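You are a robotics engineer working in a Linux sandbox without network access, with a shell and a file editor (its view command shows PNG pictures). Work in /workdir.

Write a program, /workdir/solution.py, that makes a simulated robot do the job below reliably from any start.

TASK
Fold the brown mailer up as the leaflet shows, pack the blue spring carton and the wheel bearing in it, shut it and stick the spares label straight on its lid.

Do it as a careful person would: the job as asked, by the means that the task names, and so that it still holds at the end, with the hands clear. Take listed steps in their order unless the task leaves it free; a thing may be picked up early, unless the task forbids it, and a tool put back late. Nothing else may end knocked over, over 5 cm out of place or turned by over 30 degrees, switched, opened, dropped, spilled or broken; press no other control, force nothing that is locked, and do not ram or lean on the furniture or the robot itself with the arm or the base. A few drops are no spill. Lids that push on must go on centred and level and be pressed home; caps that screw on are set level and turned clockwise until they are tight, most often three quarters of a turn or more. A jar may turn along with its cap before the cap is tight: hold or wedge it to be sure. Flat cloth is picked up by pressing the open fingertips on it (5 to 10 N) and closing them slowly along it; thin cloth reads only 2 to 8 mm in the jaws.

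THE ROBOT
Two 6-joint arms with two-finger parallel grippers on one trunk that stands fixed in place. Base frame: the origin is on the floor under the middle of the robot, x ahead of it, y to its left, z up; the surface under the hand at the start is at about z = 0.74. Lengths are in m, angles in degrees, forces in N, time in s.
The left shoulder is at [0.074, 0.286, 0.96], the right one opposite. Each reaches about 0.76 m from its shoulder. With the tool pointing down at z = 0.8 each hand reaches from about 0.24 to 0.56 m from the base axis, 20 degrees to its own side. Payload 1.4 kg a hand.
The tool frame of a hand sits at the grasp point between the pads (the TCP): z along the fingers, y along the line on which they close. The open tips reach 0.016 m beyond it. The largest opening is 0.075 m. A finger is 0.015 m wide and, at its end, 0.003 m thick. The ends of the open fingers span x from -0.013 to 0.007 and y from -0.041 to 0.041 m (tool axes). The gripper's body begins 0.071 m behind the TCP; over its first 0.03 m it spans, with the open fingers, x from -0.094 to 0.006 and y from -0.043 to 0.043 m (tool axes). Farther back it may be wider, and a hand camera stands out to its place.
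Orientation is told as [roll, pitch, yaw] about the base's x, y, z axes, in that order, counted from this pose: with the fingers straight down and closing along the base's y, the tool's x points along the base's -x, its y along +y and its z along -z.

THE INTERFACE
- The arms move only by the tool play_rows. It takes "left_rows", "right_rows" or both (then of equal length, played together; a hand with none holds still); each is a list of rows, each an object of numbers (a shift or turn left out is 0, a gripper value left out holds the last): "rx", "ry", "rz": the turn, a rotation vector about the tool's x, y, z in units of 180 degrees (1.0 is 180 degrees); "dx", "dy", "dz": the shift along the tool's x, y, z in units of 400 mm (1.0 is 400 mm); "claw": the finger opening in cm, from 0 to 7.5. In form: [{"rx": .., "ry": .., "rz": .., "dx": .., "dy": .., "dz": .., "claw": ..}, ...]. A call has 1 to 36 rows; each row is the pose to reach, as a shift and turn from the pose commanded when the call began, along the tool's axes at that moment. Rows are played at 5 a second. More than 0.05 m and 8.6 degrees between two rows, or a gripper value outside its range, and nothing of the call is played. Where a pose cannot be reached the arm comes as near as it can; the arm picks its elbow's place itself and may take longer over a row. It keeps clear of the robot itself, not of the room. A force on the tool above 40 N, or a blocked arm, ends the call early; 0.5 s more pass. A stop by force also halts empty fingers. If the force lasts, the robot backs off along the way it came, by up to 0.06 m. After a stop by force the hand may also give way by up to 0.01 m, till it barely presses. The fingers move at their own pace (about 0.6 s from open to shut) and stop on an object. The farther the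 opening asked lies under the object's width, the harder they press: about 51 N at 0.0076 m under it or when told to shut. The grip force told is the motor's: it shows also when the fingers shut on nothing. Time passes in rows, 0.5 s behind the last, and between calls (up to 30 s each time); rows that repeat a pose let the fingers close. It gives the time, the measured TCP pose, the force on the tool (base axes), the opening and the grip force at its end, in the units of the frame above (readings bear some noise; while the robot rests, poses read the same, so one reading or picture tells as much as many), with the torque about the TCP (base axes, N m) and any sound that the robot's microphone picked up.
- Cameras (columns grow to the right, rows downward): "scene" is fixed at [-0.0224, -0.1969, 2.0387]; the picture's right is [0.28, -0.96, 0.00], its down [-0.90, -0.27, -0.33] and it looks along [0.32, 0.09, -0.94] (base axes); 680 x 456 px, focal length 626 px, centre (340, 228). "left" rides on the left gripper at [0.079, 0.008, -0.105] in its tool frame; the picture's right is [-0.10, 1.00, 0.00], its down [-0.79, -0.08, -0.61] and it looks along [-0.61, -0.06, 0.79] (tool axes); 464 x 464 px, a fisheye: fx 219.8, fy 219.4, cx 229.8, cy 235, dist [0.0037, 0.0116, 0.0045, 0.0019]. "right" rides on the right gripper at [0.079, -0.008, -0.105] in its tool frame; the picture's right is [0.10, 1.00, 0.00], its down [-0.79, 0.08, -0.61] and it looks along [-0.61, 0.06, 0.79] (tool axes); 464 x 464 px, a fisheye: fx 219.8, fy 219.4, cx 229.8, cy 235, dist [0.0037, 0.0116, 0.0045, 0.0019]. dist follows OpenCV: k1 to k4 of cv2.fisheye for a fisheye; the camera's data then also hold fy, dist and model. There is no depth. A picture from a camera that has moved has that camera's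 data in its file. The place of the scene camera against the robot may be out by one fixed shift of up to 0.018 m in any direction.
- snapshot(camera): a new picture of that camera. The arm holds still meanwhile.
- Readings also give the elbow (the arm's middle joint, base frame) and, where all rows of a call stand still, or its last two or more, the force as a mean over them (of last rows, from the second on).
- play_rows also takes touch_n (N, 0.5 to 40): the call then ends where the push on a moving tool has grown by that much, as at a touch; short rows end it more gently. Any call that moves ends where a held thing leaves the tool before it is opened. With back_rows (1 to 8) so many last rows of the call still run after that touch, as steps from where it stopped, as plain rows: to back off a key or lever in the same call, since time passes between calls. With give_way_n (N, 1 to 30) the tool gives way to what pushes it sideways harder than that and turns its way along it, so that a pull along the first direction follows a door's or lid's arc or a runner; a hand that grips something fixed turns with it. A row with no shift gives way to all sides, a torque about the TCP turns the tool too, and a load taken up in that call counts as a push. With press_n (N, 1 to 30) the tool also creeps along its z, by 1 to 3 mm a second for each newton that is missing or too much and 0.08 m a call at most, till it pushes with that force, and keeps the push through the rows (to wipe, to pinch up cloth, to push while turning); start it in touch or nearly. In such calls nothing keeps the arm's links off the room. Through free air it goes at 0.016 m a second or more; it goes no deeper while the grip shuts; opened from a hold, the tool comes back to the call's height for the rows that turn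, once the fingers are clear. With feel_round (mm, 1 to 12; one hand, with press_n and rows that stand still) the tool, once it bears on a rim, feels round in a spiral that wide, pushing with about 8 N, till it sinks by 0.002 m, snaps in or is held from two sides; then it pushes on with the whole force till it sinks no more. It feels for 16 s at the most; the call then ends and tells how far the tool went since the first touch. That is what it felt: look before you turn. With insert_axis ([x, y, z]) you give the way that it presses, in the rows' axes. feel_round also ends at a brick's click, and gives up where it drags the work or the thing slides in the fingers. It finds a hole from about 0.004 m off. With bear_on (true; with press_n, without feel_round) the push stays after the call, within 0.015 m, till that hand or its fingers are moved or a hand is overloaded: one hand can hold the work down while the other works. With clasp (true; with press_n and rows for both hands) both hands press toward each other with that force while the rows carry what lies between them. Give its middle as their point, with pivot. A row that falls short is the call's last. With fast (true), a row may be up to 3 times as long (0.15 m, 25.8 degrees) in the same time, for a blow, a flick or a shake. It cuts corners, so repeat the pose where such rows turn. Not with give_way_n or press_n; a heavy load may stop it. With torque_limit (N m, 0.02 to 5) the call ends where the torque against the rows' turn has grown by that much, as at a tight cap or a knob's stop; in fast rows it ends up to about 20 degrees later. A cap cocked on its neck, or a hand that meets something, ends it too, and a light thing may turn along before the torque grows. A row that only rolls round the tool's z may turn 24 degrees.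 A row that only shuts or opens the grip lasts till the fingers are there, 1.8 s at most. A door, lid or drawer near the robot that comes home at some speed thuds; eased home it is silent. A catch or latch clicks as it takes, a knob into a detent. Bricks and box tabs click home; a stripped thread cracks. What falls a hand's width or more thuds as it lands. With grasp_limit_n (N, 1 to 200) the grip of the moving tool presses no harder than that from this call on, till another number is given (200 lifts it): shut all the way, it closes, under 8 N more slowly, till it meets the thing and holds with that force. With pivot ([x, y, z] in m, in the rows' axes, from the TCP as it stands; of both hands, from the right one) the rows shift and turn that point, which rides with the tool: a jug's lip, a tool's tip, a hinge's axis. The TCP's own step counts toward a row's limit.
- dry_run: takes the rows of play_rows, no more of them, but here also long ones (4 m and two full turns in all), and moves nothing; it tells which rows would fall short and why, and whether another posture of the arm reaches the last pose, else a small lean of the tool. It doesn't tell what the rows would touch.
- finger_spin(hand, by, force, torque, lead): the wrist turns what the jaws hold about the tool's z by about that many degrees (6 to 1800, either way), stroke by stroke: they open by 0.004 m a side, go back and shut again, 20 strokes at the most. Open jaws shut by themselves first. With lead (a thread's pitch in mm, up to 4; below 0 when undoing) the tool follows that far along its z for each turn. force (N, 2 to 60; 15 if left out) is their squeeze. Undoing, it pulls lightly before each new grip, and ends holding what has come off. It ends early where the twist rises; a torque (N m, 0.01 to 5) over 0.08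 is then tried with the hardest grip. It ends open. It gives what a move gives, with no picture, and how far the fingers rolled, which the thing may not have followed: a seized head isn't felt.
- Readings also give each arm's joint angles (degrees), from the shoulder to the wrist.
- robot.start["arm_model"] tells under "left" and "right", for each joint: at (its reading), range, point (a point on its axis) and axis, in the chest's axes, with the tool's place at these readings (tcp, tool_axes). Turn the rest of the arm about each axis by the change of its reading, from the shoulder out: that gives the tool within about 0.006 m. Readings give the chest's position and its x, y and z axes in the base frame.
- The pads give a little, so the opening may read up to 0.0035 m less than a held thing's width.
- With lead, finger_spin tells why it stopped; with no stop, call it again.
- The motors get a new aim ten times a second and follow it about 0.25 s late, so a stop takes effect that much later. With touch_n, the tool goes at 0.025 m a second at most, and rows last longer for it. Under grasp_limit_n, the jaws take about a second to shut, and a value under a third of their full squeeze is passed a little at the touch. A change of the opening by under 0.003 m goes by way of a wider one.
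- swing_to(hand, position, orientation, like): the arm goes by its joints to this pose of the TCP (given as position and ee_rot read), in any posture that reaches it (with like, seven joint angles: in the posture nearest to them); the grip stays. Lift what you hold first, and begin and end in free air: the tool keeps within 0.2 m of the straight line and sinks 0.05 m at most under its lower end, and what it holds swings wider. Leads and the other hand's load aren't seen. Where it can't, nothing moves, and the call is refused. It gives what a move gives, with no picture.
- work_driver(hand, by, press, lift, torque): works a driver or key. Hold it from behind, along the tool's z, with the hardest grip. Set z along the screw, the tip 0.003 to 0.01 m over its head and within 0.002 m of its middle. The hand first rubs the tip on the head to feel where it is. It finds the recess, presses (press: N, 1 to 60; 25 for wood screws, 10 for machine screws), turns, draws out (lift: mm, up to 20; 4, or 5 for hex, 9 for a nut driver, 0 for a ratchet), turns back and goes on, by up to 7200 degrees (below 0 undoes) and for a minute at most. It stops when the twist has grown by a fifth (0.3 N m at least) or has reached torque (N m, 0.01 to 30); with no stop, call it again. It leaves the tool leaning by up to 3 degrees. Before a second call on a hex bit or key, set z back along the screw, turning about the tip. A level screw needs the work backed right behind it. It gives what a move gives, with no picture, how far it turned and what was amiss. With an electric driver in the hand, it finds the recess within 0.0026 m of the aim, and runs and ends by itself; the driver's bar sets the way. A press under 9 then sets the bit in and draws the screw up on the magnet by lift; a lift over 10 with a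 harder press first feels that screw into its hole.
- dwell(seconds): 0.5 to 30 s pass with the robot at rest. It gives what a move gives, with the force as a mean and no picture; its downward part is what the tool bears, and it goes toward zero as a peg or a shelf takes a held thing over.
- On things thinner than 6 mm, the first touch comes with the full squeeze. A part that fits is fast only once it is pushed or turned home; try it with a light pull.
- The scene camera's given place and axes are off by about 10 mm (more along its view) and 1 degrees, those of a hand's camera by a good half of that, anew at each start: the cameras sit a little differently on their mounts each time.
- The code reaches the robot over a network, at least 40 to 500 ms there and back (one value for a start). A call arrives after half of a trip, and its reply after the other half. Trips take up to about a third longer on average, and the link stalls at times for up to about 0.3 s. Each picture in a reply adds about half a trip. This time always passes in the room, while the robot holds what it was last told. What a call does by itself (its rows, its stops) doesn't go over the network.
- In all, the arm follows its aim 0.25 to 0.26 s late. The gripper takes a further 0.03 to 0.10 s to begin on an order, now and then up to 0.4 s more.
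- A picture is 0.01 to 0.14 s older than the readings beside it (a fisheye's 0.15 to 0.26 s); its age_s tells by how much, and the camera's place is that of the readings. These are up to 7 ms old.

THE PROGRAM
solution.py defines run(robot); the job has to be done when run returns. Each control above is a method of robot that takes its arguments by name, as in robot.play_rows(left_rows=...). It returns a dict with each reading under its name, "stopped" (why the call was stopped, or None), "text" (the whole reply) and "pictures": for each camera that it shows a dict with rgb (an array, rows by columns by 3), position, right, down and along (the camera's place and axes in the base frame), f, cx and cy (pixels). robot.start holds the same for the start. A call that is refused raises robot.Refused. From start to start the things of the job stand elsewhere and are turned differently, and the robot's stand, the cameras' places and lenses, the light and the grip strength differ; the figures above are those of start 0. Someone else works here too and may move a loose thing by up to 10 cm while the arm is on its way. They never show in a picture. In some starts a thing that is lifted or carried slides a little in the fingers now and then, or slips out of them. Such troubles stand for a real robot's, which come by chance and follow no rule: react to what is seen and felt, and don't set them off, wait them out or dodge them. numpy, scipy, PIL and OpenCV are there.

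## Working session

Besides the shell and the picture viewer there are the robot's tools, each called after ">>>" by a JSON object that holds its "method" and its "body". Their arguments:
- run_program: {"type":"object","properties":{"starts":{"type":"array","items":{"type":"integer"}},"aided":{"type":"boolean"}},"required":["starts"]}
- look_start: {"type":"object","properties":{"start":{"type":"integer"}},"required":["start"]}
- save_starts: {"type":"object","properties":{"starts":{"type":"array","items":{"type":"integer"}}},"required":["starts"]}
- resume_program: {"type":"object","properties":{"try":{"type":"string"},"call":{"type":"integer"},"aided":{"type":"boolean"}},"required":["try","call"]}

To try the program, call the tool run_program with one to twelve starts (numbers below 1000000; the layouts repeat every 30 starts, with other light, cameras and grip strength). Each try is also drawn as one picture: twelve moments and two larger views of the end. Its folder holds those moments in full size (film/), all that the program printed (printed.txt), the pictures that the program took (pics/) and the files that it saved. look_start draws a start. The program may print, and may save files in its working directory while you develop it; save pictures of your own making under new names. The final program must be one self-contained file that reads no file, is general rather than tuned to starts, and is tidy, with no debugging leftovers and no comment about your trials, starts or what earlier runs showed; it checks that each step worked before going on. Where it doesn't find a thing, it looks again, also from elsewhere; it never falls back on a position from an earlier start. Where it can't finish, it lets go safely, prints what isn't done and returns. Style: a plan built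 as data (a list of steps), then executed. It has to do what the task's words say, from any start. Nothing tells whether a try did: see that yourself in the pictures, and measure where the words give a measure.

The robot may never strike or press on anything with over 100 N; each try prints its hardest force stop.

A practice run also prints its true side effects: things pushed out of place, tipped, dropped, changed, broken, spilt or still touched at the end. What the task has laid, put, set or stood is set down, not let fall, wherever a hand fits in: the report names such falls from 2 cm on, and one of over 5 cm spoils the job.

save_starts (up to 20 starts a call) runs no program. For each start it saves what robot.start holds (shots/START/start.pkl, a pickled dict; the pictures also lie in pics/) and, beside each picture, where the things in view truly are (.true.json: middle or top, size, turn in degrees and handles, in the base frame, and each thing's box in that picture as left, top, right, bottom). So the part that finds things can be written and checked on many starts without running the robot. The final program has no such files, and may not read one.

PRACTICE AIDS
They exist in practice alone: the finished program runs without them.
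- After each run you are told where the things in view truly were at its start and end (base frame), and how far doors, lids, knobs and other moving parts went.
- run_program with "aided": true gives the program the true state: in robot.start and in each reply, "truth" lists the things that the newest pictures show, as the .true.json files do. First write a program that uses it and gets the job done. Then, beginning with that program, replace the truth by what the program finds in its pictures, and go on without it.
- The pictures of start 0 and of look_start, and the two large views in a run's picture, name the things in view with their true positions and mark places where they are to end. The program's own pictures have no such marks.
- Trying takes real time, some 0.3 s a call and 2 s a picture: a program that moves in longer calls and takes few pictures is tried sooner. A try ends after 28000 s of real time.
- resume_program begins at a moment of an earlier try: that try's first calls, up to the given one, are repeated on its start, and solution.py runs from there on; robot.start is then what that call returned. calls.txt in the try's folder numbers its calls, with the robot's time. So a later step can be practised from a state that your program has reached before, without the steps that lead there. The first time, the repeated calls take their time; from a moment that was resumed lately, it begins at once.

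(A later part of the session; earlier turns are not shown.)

```bash
cd /workdir; cat src/rig.py src/spots.py
```

```text
# ---------------------------------------------------------- moving the hands

class Spot:
    """Where a hand is to be, what it pushes with there, how far it is open, and how the mailer then is."""

    def __init__(self, pose, point=(0, 0, TIP), force=(0, 0, 0), claw=None, box=None, folds=None, touch=()):
        self.pose, self.point, self.force = pose, np.asarray(point, float), np.asarray(force, float)
        self.claw, self.box, self.folds, self.touch = claw, box, folds or {}, touch


def other(side):
    return SIDES[1 - SIDES.index(side)]


class Rig:
    """The two arms and the cameras, commanded in true places."""

    def __init__(self, robot):
        self.robot, self.reply = robot, robot.start
        self.world = World(robot.start)
        self.aim = {s: self.joints(s) for s in SIDES}
        self.things, self.clicks = {}, 0
        self.holder = self.held_box = None

    def joints(self, side):
        return self.world.chains[side].solve(tool_reading(self.reply, side))

    def tool(self, side):
        return self.world.true_tool(side, self.joints(side))

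    def gap(self, side):
        return self.reply[side + "_finger_gap"]

    def command(self, side, spot, q=None):
        """Joint aims that put the hand on the spot, leaning into the spot's force."""
        q = self.world.readings_for(side, spot.pose) if q is None else q
        wrench = np.r_[spot.force, np.cross(spot.pose[:3, :3] @ spot.point, spot.force)]
        return q + np.degrees(self.world.chains[side].jacobian(q)[1].T @ wrench / STIFFNESS)

    def balls(self, side, q=None, gap=None, aim=None):
        """An arm's balls where they truly are, and where the robot's own guard takes them to be."""
        chain, gap = self.world.chains[side], self.gap(side) if gap is None else gap
        q, aim = (self.joints(side), self.aim[side]) if q is None else (q, q if aim is None else aim)
        return arm_balls(chain, q, self.world.true_tool(side, q), gap), arm_balls(chain, aim, chain.forward(aim), gap)

    def room(self, balls, mate, panels, touch=None):
        """The least distance from an arm to anything else, and to what.

        At work (touch names the panels that the fingers may meet) the table and the fingers need less of it.
        """
        centres = balls[0]
        card, table = BLANK.distances(panels, centres) - RADII, centres[:, 2] - RADII - TABLE
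        if touch is not None:
            lying = panels[:, 2, 2] > 0.995
            card += 0.012 * (lying[:, None] | IS_FINGER)
            card[np.outer(lying | [name in touch for name in BLANK.names], IS_FINGER)] = 1.0
            table = table[~IS_FINGER] + 0.012
        gaps = dict(zip(BLANK.names, card.min(1)), table=table.min(), trunk=min((trunk_distance(c) - RADII)[:-4].min() for c in balls))
        gaps.update({b.name: (b.distance(centres) - RADII).min() for b in self.things.values()})
        if mate is not None:
            gaps["other arm"] = min((cdist(own, others) - radii[:, None] - radii).min()
                                    for own, others, radii in zip(balls, mate, (RADII + 0.002, WIDE_RADII)))
        return min((gap, name) for name, gap in gaps.items())

    def reach(self, side, spot):
        """How well the joints allow a spot, a degree counting as 2 mm, and what limits it."""
        chain, q = self.world.chains[side], self.world.readings_for(side, spot.pose)
        aim = self.command(side, spot, q) if spot.force.any() else q
        slack = np.minimum(chain.slack(q), chain.slack(aim)) - (0, 0, 12, 0, 10, 0)
        stretch = min(chain.spare(q), chain.spare(aim)) - 0.007
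        return min((slack.min() * 0.002, f"joint {slack.argmin() + 1}"), (stretch, "full stretch")), q, aim

    def margin(self, side, spots, mate=None, least=-1.0):
        """How well a hand can work at these spots (m of room), and what limits it; gives up below least."""
        worst, gap, chain, postures = (1.0, ""), 0.03, self.world.chains[side], []
        for spot in spots:
            limit, q, aim = self.reach(side, spot)
            worst = min(worst, limit)
            postures.append((q, aim))
            if worst[0] < least:
                return worst
        for spot, (q, aim) in zip(spots, postures):
            gap = gap if spot.claw is None else spot.claw
            panels = self.world.supposing(spot.box, spot.folds)
            worst = min(worst, self.room(self.balls(side, q, gap, aim), mate, panels, spot.touch),
                        ((0.115 - apart(chain.forward(q), chain.forward(aim))[0]) / 2, "softness"))
            if worst[0] < least:
                break
        return worst

    def rows(self, side, aims, step, swing, by_joints=False):
        """Rows through joint aims (each with its opening), at most step (m) and swing (degrees) apart."""
        chain, q, out = self.world.chains[side], self.aim[side], []
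        for goal, claw in aims:
            goal = np.clip(goal, chain.limits[:, 0] + 1, chain.limits[:, 1] - 1)
            pose, end = chain.forward(q), chain.forward(goal)
            count = max(1, int(np.ceil(max(np.divide(apart(pose, end), (step, swing))))))
            while True:
                shares = np.arange(1, count + 1) / count
                poses = [chain.forward(q + s * (goal - q)) if by_joints else blend(pose, end, s) for s in shares]
                if all(d < min(0.049, 1.2 * step) and a < 8.4 for d, a in map(apart, [pose] + poses, poses)):
                    break
                count += 1
            out += [(p, claw) for p in poses]
            q = goal
        return out

    def play(self, paths, rest=1, **options):
        """Play rows for one hand or both; tells whether all of them were reached."""
        count = max(map(len, paths.values())) + rest
        paths = {s: rows + rows[-1:] * (count - len(rows)) for s, rows in paths.items()}
        for first in range(0, count, 36):
            call = {}
            for side, rows in paths.items():
                call[side + "_rows"] = []
                for pose, claw in rows[first:first + 36]:
                    change = inverse(self.world.chains[side].forward(self.aim[side])) @ pose
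                    values = (*change[:3, 3] / 0.4, *rotvec(change[:3, :3]) / np.pi)
                    row = dict(zip(("dx", "dy", "dz", "rx", "ry", "rz"), map(float, values)))
                    call[side + "_rows"].append(row if claw is None else {**row, "claw": float(claw) * 100})
            aims = {s: self.world.chains[s].solve(rows[first:first + 36][-1][0]) for s, rows in paths.items()}
            if not self.heed(self.robot.play_rows(**call, **options), aims):
                return False
        return True

    def heed(self, reply, aims):
        """Take in a reply. A stop makes both hands forget their aims, so the one that stood still gets its own back."""
        still = {s: q for s, q in self.aim.items() if s not in aims}
        short = [s for s in SIDES if reply["stopped"] or any(k.startswith(s + " hand out of reach") for k in reply)]
        self.reply, self.clicks = reply, self.clicks + reply.get("heard", "").count("click")
        self.aim.update({**aims, **{s: self.joints(s) for s in short}})
        if reply["stopped"] and len(still) == 1 and self.holder and self.holder.side in still:
            self.play({s: self.rows(s, [(q, None)], 0.02, 5) for s, q in still.items()}, 0)
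        return not short

    def dwell(self, seconds):
        self.heed(self.robot.dwell(seconds=seconds), {})

    def path(self, side, spots, step=0.03, swing=7.0):
        return self.rows(side, [(self.command(side, s), s.claw) for s in spots], step, swing)

    def move(self, side, spots, step=0.03, swing=7.0, rest=1, **options):
        return self.play({side: self.path(side, spots, step, swing)}, rest, **options)

    def settle(self, side, spot, tries=2):
        """Go to a spot, and make up for how far off it the hand comes to rest."""
        goal = carry(spot.pose, spot.point)
        self.move(side, [spot], 0.006, 3, 2)
        for _ in range(tries):
            miss = goal - carry(self.tool(side), spot.point)
            if np.linalg.norm(miss) > 0.002:
                spot.pose = frame(None, np.clip(miss, -0.01, 0.01)) @ spot.pose
                self.move(side, [spot], 0.006, 3, 2)
        return carry(spot.pose, spot.point) - goal

    def route(self, side, goal, gap):
        """Joint postures that lead a hand through free air to the goal, or None."""
        chain, start = self.world.chains[side], self.joints(side)
        mate, panels = self.balls(other(side)), self.world.panels()

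        def room(q):
            return self.room(self.balls(side, q, gap), mate, panels)[0]

        ends = [(chain.forward(q), room(q)) for q in (start, goal)]

        def free(a, b):
            for share in np.linspace(0, 1, int(np.abs(b - a).max() / 3) + 2)[1:]:
                q = a + share * (b - a)
                need = min(0.03, *(r - 0.002 + 0.25 * apart(pose, chain.forward(q))[0] for pose, r in ends))
                if room(q) < need:
                    return False
            return True

        def lifted(q, lift, draw):
            pose = chain.forward(q)
            q = chain.solve(frame(None, lift * UP - draw * pose[:3, 2]) @ pose)
            return np.clip(q, chain.limits[:, 0] + 4, chain.limits[:, 1] - 4)

        if free(start, goal):
            return [goal]
        ways = [(lift, draw) for lift in (0.0, 0.04, 0.09, 0.16, 0.24) for draw in (0.0, 0.05, 0.11)]
        outs = [q for q in (lifted(start, *w) for w in ways) if free(start, q)]
        ins = [q for q in (lifted(goal, *w) for w in ways) if free(q, goal)]
        home = chain.solve(parking(side))
        for via in ([], [lifted((start + home) / 2, 0.1, 0)], [home]):
            for legs in sorted(([a, *via, b] for a in outs for b in ins),
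                               key=lambda legs: np.abs(np.diff([start, *legs, goal], axis=0)).sum())[:60]:
                if all(map(free, legs, legs[1:])):
                    return legs + [goal]
        return None

    def travel(self, side, spot, rest=2, **options):
        """Take a hand to a spot through free air."""
        gap = max(self.gap(side), spot.claw or 0)
        legs = self.route(side, self.command(side, spot), gap)
        if legs is None:
            return False
        return self.play({side: self.rows(side, [(q, spot.claw) for q in legs], 0.04, 8.0, True)}, rest, **options)

    def shoot(self, camera):
        shot = Shot(self.robot.snapshot(camera=camera)["pictures"][camera], camera, self.world)
        self.world.arrive(shot)
        return shot


def parking(side):
    sign = 1 if side == "left" else -1
    return frame(attitude(40 * sign, -15, 0), (0.33, 0.5 * sign, 0.96))


# ------------------------------------------------------ where the fingers go

Stance = namedtuple("Stance", "side name flip pitch along lag", defaults=[0.0])
Stick = namedtuple("Stick", "toward follow lean camera out up")
SIGN = {"left": -1, "right": 1}
LENGTH = {"front wall": 59.0, "tuck flap": 54.0, "left inner wall": 57.8, "right inner wall": 57.8}
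SCOOP_LEAN, SCOOP_GAP, DEEP, UPRIGHT = 52.0, 30.0, 30.0, 88.0
LOWEST = 90 - SCOOP_LEAN
FLAP_BEND, CREASE, TUCK_ALONG, BACKING = 104.0, 3.3, -6.0, 26.0
SKIN = np.array([(x, finger * (3 + 0.25 * s), 16 - s) for s in range(0, 76, 2) for finger in (-1, 0, 1)
                 for x in np.linspace(6, -2 - 0.77 * s, 5)]) / 1000
ITEMS = {"carton": (0.085, 0.045, 0.019), "bearing": (0.047, 0.047, 0.017)}
PACKED = {"carton": (-0.029, 0.005), "bearing": (0.031, 0.005)}
LABEL, LABEL_PLACE = (0.06, 0.09), (0.017, 0.0, 0.0622)


def settled(angle):
    """Where a crease comes to rest after it was bent this far."""
    return 0.565 * (angle - 9)


def raised(pose, millimetres):
    return frame(None, millimetres / 1000 * UP) @ pose


def assuming(spots, folds):
    for spot in spots:
        spot.folds = {**folds, **spot.folds}
    return spots


class Site:
    """Spots at a crease that lies on the table: u outward from it and z up, in mm.

    The stance tells which finger is the outer one, how the hand is pitched and where along the crease it works.
    """

    def __init__(self, box, stance):
        k = BLANK.index[stance.name]
        self.box, self.stance = box, stance
        across = stance.flip * BLANK.runs[k]
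        self.frame = box @ frame(np.c_[np.cross(across, UP), across, UP], BLANK.pivots[k] * (1, 1, 0))

    def spot(self, u, z, lean=0.0, finger=0, gap=0.0, push=(0, 0), claw=None, folds=None, touch=None):
        """The middle of the fingertips, or the outer (1) or inner (-1) one, at u and z."""
        flip, pitch, along = self.stance[2:5]
        axes = turn((1, 0, 0), -flip * lean) @ attitude(pitch=pitch)
        point = np.array([0.004, flip * finger * gap / 2000, TIP])
        pose = self.frame @ frame(axes, np.array([along, flip * u, z]) / 1000 - axes @ point)
        return Spot(pose, point, self.frame[:3, :3] @ (0, flip * push[0], push[1]),
                    None if claw is None else claw / 1000, self.box, folds, touch or (self.stance.name,))

    def on(self, angle, radius=DEEP, press=0.0, claw=None, folds=None):
        """The fingers along the flap as it stands at this angle."""
        cos, sin = cos_sin(angle)
        return self.spot(radius * cos, 1.5 + radius * sin, 90 - angle, push=(0, -press), claw=claw,
                         folds={self.stance.name: angle} if folds is None else folds)

    def prising(self, height, roll, gap, press=0.0, claw=None):
        return self.spot(LENGTH[self.stance.name] - 68, 3 + height, -roll, -1, gap, (0, -press), claw)

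    def scooping(self, inside, height, push=0.0):
        return self.spot(LENGTH[self.stance.name] - inside, height, SCOOP_LEAN, 1, SCOOP_GAP, (-push, 0), SCOOP_GAP)

    def pick_up_path(self):
        return [self.prising(0, -3.5, 74, 21, 74), self.prising(0, 17, 60, 20, 60), self.scooping(-14, 4),
                self.scooping(14, 4), self.on(70, 45, 4, 3)]

    def bend_path(self, first, last):
        return [self.on(first, 72, claw=SCOOP_GAP)] + [self.on(a, press=4, claw=3) for a in steps(first, last, 35)]


def handle(box, stance, wall=UPRIGHT, push=(0, 0), lag=None, lid=0.0, back=0.0, claw=None, flap=None):
    """The tuck flap between the fingers, with the back wall at this angle and the hand lag degrees further round."""
    lag = stance.lag if lag is None else lag
    flap = lag if flap is None else flap
    links = ((59.2, wall), (109.3, wall + lid), (DEEP, wall + lid + flap), (back, wall + lid + lag))
    u, z = sum(length * np.array(cos_sin(angle)) for length, angle in links)
    return Site(box, stance._replace(name="back wall")).spot(
        u, 1.5 + z, 90 - wall - lid - lag, push=push, claw=claw,
        folds={"back wall": wall, "lid": lid, "tuck flap": flap}, touch=("tuck flap",))


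def holding(box, stance, press=0.0, wall=UPRIGHT):
    """A hand that has the mailer by its front wall, by its tuck flap or by a finished side wall."""
    if stance.name == "front wall":
        return Site(box, stance).on(wall, press=press)
    if stance.name == "tuck flap":
        return handle(box, stance, wall, (0, -press))
    return astride(box, stance, 0, press)


def side_panels(side):
    return [f"{side} {n}" for n in ("outer wall", "wall top", "inner wall", "front ear", "back ear")]


def astride(box, stance, back=0.0, press=0.0, claw=None):
    """The fingers on both sides of a finished side wall, or drawn back from there."""
    spot = Site(box, stance).spot(-3.4, DEEP, push=(0, -press), claw=claw, touch=side_panels(stance.name.split()[0]))
    spot.pose = spot.pose @ frame(None, (0, 0, -back / 1000))
    return spot


def floor_finger(box, yaw, pitch, along, height, press=0.0):
    """The shut fingers over the middle of the floor, pointing down and toward the lid."""
    axes, point = attitude(90 + yaw, pitch), np.array([0.004, 0, TIP])
    pose = box @ frame(axes, np.array([along, -6 - 0.6 * max(height - 16, 0), height]) / 1000 - axes @ point)
    return Spot(pose, point, -press * UP, 0.0, box, None, ("floor",))


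def sweeping(world, box, name, stick, angle, off=0.0, push=0.0, folds=None):
    """The shut fingers against the outside of an ear or a wing that stands at this angle."""
    sign, k = SIGN[name.split()[0]], BLANK.index[name]
    toward, camera = stick.toward - stick.follow * max(angle, 0), stick.camera
    if sign < 0:
        toward, camera = 180 - toward, 180 - camera
    cos, sin = cos_sin(toward)
    axes = box[:3, :3] @ turn((-sin, cos, 0), stick.lean) @ attitude(camera + 180)
    folds = {**(folds or {}), name: angle}
    panel = world.supposing(box, folds)[k]
    pose = frame(axes, carry(panel, (sign * stick.out / 1000, stick.up / 1000, 0)) - axes @ (0.002, 0, TIP))
    skin = carry(inverse(panel) @ pose, SKIN)
    depth = skin[BLANK.panel_at(skin) == k, 2].max(initial=0.0) + off / 1000
    return Spot(frame(None, -depth * panel[:3, 2]) @ pose, force=push * panel[:3, 2], claw=0, box=box, folds=folds,
                touch=(name,))


STICKS = {"front ear": [Stick(-35, 0, 28, -80, 127, -85)],
          "back ear": [Stick(-8, 0.45, 53, -95, 127, 85)],
          "lid wing": [Stick(t, f, lean, camera, 120, 180) for lean in (55, 68, 42) for t, f in ((0, 0.45), (-20, 0.3))
                       for camera in (-95, -60)]}


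def tipped(box, side, angle):
    """The mailer stood up on the crease of one side."""
    return box @ about((0, SIGN[side], 0), (SIGN[side] * 0.0933, 0, CARD / 2), angle)


class Roll:
    """The spots of one hand that stands a side wall up and rolls it over the ears."""

    def __init__(self, box, side, pitch=-34):
        self.site = Site(box, Stance(side, f"{side} outer wall", -SIGN[side], pitch, 0))
        self.names = side_panels(side)

    def spot(self, u, z, lean, finger, gap, folds, push=(0, 0), claw=None):
        return self.site.spot(u, z, lean, finger, gap, push, gap if claw is None else claw,
                              dict(zip(self.names, folds)), self.names)

    def under(self, angle, flap, radius=104.0, push=1.2):
        cos, sin = cos_sin(angle)
        return self.spot(radius * cos + 4 * sin, radius * sin - 4 * cos, np.interp(angle, (40, 88), (38, 45)), 0, 0,
                         (max(flap, angle + 5), 0, 0), (-push * sin, push * cos))

    def opening(self):
        return [self.spot(9, 96, 45, 0, 0, (88, 0, 0), (-1.2, 0))] + [
            self.spot(3, 94, 45, -1, gap, (90, 0, 0), (-1.5, 0)) for gap in (12, 24, 36, 48, 60)]

    def over(self):
        return [self.spot(-12, 94, 45, -1, 60, (90, 10, 10), (-3, -1)),
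                self.spot(-26, 88, 45, -1, 60, (90, 20, 20), (-3, -2)),
                self.spot(2.5, 35, 45, 1, 60, (90, 35, 35), (-2, -3))]

    def down(self):
        return [self.spot(2.5, z, lean, 1, gap, (90, fold, fold), (-1, -3))
                for lean, gap, z, fold in ((30, 52, 32, 48), (15, 46, 28, 62), (0, 40, 23, 72))]

    def shutting(self):
        return [self.spot(2, 21, 0, 1, gap, (90, 90, 90), (0, -1)) for gap in (34, 27, 21)] + [
            self.spot(2, 21, 0, 1, 9, (90, 90, 90), claw=0)]

    def seating(self, claw):
        return self.spot(-3.4, 16, 0, 0, 0, (90, 90, 90), (0, -5 if claw == 0 else 0), claw)

    def leaving(self):
        spots = [self.spot(u, z, lean, 0, 34, (90, 90, 90)) for u, z, lean in ((-3, 18, 0), (-3, 50, 7), (-6, 82, 22))]
        for spot, forward in zip(spots, (0, 0.012, 0.012)):
            spot.pose = frame(None, -forward * self.site.box[:3, 1]) @ spot.pose
        return spots

    def topping(self, height, press=0.0):
        """The side of the shut fingers across the top of the wall."""
        return self.spot(-21, 60 + height, 52, 0, 0, (90, 90, 90), (0, -press))

    def outline(self):
        return [self.under(10, 20, 145, 0), self.under(45, 20), self.opening()[-1], self.over()[-1], *self.down()[1:]]


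def tucking(box, wall, lid, flap, pitch, off=0.0):
    """The open fingertips on the outside of the tuck flap, pushing as its crease and the lid's need it.

    They roll on the card from one edge of their ends to the other.
    """
    up, along, over = (np.array([0, *cos_sin(a)]) for a in (wall, wall + lid, wall + lid + flap))
    inward = np.cross((1, 0, 0), over)
    axes = attitude(90, pitch)
    edge = 6.0 if axes[:, 0] @ inward > 0 else -2.0
    depth = 42.0 + edge
    tip = (TUCK_ALONG, 56.5, 1.5) + 59.2 * up + 109.3 * along + depth * over - (1.5 + off) * inward
    bent, leaning = CREASE * max(flap - settled(FLAP_BEND), 0), CREASE * max(lid - settled(lid), 0)
    cos, sin = cos_sin(flap)
    push = bent / depth * inward + (leaning - bent * (1 + 109.3 * cos / depth)) / (109.3 * sin) * over
    point = np.array([edge / 1000, 0, TIP])
    return Spot(box @ frame(axes, tip / 1000 - axes @ point), point, box[:3, :3] @ push * (off == 0), 0.07, box,
                {"back wall": wall, "lid": lid, "tuck flap": flap}, ("tuck flap", "front wall"))


def backing(box, stance, off=0.0, height=0.0, press=0.0):
    """The open hand behind the back wall, with its fingertips on the table."""
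    return Site(box, stance).spot(BACKING + off, height, -2, -1, 74, (0, -press), 74, touch=("back wall", "lid"))


def on_lid(box, lid, height, press=0.0):
    """The open fingertips over the front of the lid, which stands at this angle."""
    cos, sin = cos_sin(90 - lid)
    axes, point = attitude(90, -25), np.array([0.006, 0, TIP])
    tip = np.array([0, 57.5 - 88 * cos, 62.2 + 88 * sin + height]) / 1000
    return Spot(box @ frame(axes, tip - axes @ point), point, -press * UP, 0.07, box,
                {"back wall": 89, "lid": lid + 1, "tuck flap": 95}, ("lid", "tuck flap", "front wall"))


def dabbing(label, yaw, x, y, height, press=0.0):
    """The shut fingers on a point of the label (mm from its middle)."""
    axes, point = attitude(yaw, -35), np.array([0.005, 0, TIP])
    return Spot(frame(axes, carry(label, np.array([x, y, height]) / 1000) - axes @ point), point, -press * UP, 0, touch=("lid",))


def grip_on(name, yaw, pitch):
    axes = attitude(yaw, pitch)
    return frame(axes, (0.0035 - ITEMS[name][2] / 2) * UP - axes @ (0.004, 0, TIP) + axes[:, 0] * (1, 1, 0) * 0.004)


class Tab(Site):
    """Spots at the free end of the label: u outward from that end and z over the label, in mm."""

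    def __init__(self, label, stance):
        self.box, self.stance = None, stance
        across = np.array([0.0, -stance.flip, 0.0])
        self.frame = label @ frame(np.c_[np.cross(across, UP), across, UP], (0, -LABEL[1] / 2, 0))
```

```bash
cd /workdir; cat src/moves.py
```

```text
# ------------------------------------------------------------- working the card

class Fail(Exception):
    """A step can't be done."""


class Hands(Rig):
    """The moves that the steps of the job are made of."""

    def choose(self, options, judge, enough=0.025, least=0.002):
        """The first option with room enough, else the one with the most; None if none has any."""
        best, self.chosen = None, (least, "none")
        for option in options:
            room = judge(option, self.chosen[0])
            if room[0] > self.chosen[0]:
                best, self.chosen = option, room
            if room[0] >= enough:
                break
        return best

    @staticmethod
    def worst(least, *tests):
        """The least room of several tests, taken in turn till one falls below least."""
        out = (1.0, "")
        for test in tests:
            out = min(out, test())
            if out[0] < least:
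                break
        return out

    def balls_at(self, side, spot, gap=0.003):
        return self.balls(side, self.world.readings_for(side, spot.pose), spot.claw or gap, self.command(side, spot))

    def fits(self, boxes, folds=None):
        """The least distance of the mailer, at these places, from the other things."""
        rims = np.vstack([BLANK.rim(self.world.supposing(box, folds or {}))[::2] for box in boxes])
        return min([(trunk_distance(rims).min(), "trunk")] + [(b.distance(rims).min(), b.name) for b in self.things.values()])

    def site(self, stance):
        return Site(self.world.box(), stance)

    def stances(self, name, pitches, alongs=(0,), sides=SIDES):
        return [Stance(s, name, f, p, a) for p, a, s, f in product(pitches, alongs, sides, (1, -1))]

    def look(self, camera):
        """Take a picture and fit the mailer and the arm to it."""
        shot = self.shoot(camera)
        x, cov, edges, fit = follow_edges(self.world, shot)
        self.fitted = fit.sum(), len(fit)
        if fit.sum() > 25:
            self.world.absorb(x, cov)
        return shot

    def expect(self, folds, spread):
        for name, angle in folds.items():
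            self.world.put_fold(name, angle, spread)

    def go(self, side, spot, rest=2):
        if not self.travel(side, spot, rest):
            raise Fail(f"the {side} hand can't get to its place")

    def park(self, side):
        if apart(self.tool(side), parking(side))[0] > 0.05:
            self.go(side, Spot(parking(side)), 0)

    def shifted(self, side, up=0.0, back=0.0, claw=None):
        """The hand's present pose, raised and drawn back along its fingers (mm)."""
        tool = self.tool(side)
        return Spot(frame(None, (up * UP - back * tool[:3, 2]) / 1000) @ tool, claw=None if claw is None else claw / 1000)

    def insist(self, side, spots, *args, **options):
        """A move through which the card may spring from between the fingers, which stops a call."""
        for spot in spots:
            self.move(side, [spot], *args, **options) or self.move(side, [spot], *args, **options)

    def holds_card(self, side):
        return 0.001 < self.gap(side) < 0.005

    def holds_wall(self, side):
        return 0.005 < self.gap(side) < 0.014

    def prise(self, stance, roll):
        """Pinch a flat flap's edge against a finger pressed on its crease, and tilt it up a little."""
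        side = stance.side
        self.go(side, self.site(stance).prising(14, -3.5, 74, claw=74))
        self.look(side)
        site = self.site(stance)
        if self.move(side, [site.prising(0, -3.5, 74), site.prising(0, -3.5, 74, 21)], 0.006, 2.5):
            self.move(side, [site.prising(0, -3.5, 70, 21, 0)], rest=4, grasp_limit_n=16)
            for angle in (8, roll):
                if self.gap(side) > 0.04:
                    self.move(side, [site.prising(0, angle, self.gap(side) * 1000, 22.5 - 0.19 * angle)], 0.012, 5, 0)
        self.move(side, [self.shifted(side, 3, 0, 74), self.shifted(side, 3, 12), self.shifted(side, 10, 30)], 0.015, 4)
        self.world.loosen_box(0.004, 1.5)
        self.expect({stance.name: max(5.0, self.world.fold(stance.name))}, 4)

    def scoop(self, stance):
        """Slide the lower finger under a prised flap's edge, shut, and turn the flap up."""
        side = stance.side
        self.go(side, self.site(stance).scooping(-14, 14))
        self.look(side)
        self.move(side, [self.site(stance).scooping(-8, 4.5)], 0.004, 2.5)
        self.look(side)
        site, radius = self.site(stance), LENGTH[stance.name] - 11
        self.move(side, [site.scooping(8, 4, 1), site.scooping(14, 4.5, 1)], 0.004, 2.5)
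        self.move(side, [site.spot(radius * 0.83, radius * 0.6, SCOOP_LEAN, claw=0)], rest=4, grasp_limit_n=200)
        if self.holds_card(side):
            self.move(side, [site.on(a, radius, 4) for a in steps(LOWEST, 72, 10)], 0.015)
            self.expect({stance.name: 30}, 8)
        self.move(side, [site.on(42, radius, 1), site.on(42, radius, claw=36), site.on(42, 75)], 0.015)
        self.world.loosen_box(0.008, 2.5)

    def grasp(self, stance):
        """Take a raised flap deep between the fingers."""
        side = stance.side
        angle = max(LOWEST, self.world.fold(stance.name))
        self.go(side, self.site(stance).on(angle, 74, claw=SCOOP_GAP, folds={}))
        self.look(side)
        site, angle = self.site(stance), max(LOWEST, self.world.fold(stance.name))
        self.move(side, [site.on(angle, 70, folds={}), site.on(angle, folds={})], 0.012)
        self.move(side, [site.on(angle, claw=0)], rest=4, grasp_limit_n=200)
        if not self.holds_card(side):
            raise Fail(f"the {side} hand missed the {stance.name}")
        self.holder, self.held_box = stance, site.box
        return site, angle

    def bend(self, site, first, last, press=4.0):
        return self.move(site.stance.side, [site.on(a, press=press) for a in steps(first, last, 10)], 0.015, rest=2)

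    def release(self, site, angle):
        self.move(site.stance.side, [site.on(angle, DEEP + 2, claw=36), site.on(angle, 76)], 0.012)
        self.holder = None

    def handle_now(self, stance, back=0.0, claw=None):
        """The spot that takes the tuck flap where it stands, on the raised lid."""
        wall, lid, flap = map(self.world.fold, ("back wall", "lid", "tuck flap"))
        return handle(self.world.box(), stance, wall, lag=max(flap, 105 - wall - lid), lid=lid, back=back, claw=claw, flap=flap)

    def take_handle(self, stance, press=6.0):
        """Take the tuck flap on the raised lid and hold the back wall upright by it."""
        side = stance.side
        self.go(side, self.handle_now(stance, 55, 50))
        self.look(side)
        self.move(side, [self.handle_now(stance, 45), self.handle_now(stance)], 0.012)
        self.move(side, [self.handle_now(stance, claw=0)], rest=4, grasp_limit_n=200)
        if not self.holds_card(side):
            raise Fail(f"the {side} hand missed the tuck flap")
        self.holder, self.held_box = stance, self.world.box()
        first = self.handle_now(stance)
        first.force = -press * UP
        self.move(side, [first], rest=1)
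        self.world.loosen_box(0.006, 1.5)
        self.expect({"back wall": UPRIGHT, "lid": 0, "tuck flap": stance.lag}, 3)
        self.steady()

    def take_wall(self, stance):
        """Take the mailer by a finished side wall."""
        side = stance.side
        self.go(side, astride(self.world.box(), stance, 58, claw=40))
        self.look(side)
        box = self.world.box()
        self.move(side, [astride(box, stance, 50), astride(box, stance)], 0.012)
        self.move(side, [astride(box, stance, claw=0)], rest=7, grasp_limit_n=20)
        if not self.holds_wall(side):
            raise Fail(f"the {side} hand missed the side wall")
        self.holder, self.held_box = stance, box
        self.world.loosen_box(0.002, 1)

    def steady(self):
        """Press the held mailer down, see where it has come to lie, and bring its wall upright there."""
        self.hold_down()
        self.look("scene")
        slid = carry(inverse(self.held_box), self.world.box()[:3, 3])[1]
        if abs(slid) > 0.002 and self.holder.name == "tuck flap":
            self.held_box = self.held_box @ frame(None, (0, slid, 0))
            self.hold_down()

    def hold_down(self, press=6.0, wall=UPRIGHT):
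        self.move(self.holder.side, [holding(self.held_box, self.holder, press, wall)], 0.012, 5, 2)

    def let_go(self):
        side, stance = self.holder.side, self.holder
        self.hold_down(0)
        if stance.name == "front wall":
            self.release(Site(self.held_box, stance), UPRIGHT)
        elif stance.name != "tuck flap":
            self.move(side, [astride(self.held_box, stance, 2, claw=36), astride(self.held_box, stance, 58)], 0.012)
        else:
            self.move(side, [handle(self.held_box, stance, claw=56, back=3), handle(self.held_box, stance, back=55)], 0.012)
            self.expect({"back wall": 84, "lid": 2, "tuck flap": stance.lag - 4}, 5)
        self.holder = None
        self.world.loosen_box(0.002, 1)

    def shift_box(self, goal):
        """The holding hand slides the mailer to another place."""
        motion = goal @ inverse(self.world.box())
        if np.greater(apart(goal, self.world.box()), (0.008, 3)).any():
            start, self.held_box = self.held_box, motion @ self.held_box
            way = [raised(blend(start, self.held_box, s), 2) for s in np.linspace(0, 1, 5)]
            self.move(self.holder.side, [holding(b, self.holder) for b in way + [self.held_box]], 0.015, 5)
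            self.world.put_box(*goal[:2, 3], heading(goal), 0.007, 3)

    def sweep_path(self, box, name, stick, last, folds=None):
        return [sweeping(self.world, box, name, stick, a, 26 * (a == 0), folds=folds) for a in steps(0, last, 42)]

    def sweep(self, side, name, stick, last, push):
        """Push an ear or a wing round with the shut fingers, far enough for it to stay square."""
        def spot(angle, off=0.0, force=0.0):
            return sweeping(self.world, self.world.box(), name, stick, angle, off, force)

        self.go(side, spot(self.world.fold(name), 26))
        self.look(side)
        first = self.world.fold(name)
        self.move(side, [spot(first, 16), spot(first, 2)], 0.012)
        self.move(side, [spot(a, 0, push) for a in steps(first, 120, 12)], 0.012, 5, 0)
        self.move(side, [spot(a, 0, push) for a in steps(120, last, 12)[1:]], 0.012, 5, 12)
        self.move(side, [spot(a) for a in steps(last, 80, 14)] + [spot(80, 8)], 0.02, rest=0)
        self.move(side, [self.shifted(side, 30, 25)], 0.02)
        self.expect({name: settled(last)}, 5)

    def take(self, name, grip):
        """Lift a loose thing with the left hand; grip is the hand's pose in the thing's frame."""
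        thing, width = self.things.pop(name), ITEMS[name][1]
        self.go("left", Spot(raised(thing.pose, 50) @ grip, claw=0.074))
        self.move("left", [Spot(thing.pose @ grip)], 0.008, rest=2)
        self.move("left", [Spot(thing.pose @ grip, claw=0)], rest=5, grasp_limit_n=25)
        self.move("left", [self.shifted("left", 60)], 0.02)
        return abs(self.gap("left") - width) < 0.006

    def put(self, name, grip, pose, height=50):
        self.go("left", Spot(raised(pose, height) @ grip))
        self.move("left", [Spot(pose @ grip, force=(0, 0, -2))], 0.006, rest=2)
        self.move("left", [Spot(pose @ grip, claw=ITEMS[name][1] + 0.01)], rest=2)
        self.move("left", [self.shifted("left", height)], 0.015)
        self.things[name] = Block(name, pose, ITEMS[name])
```

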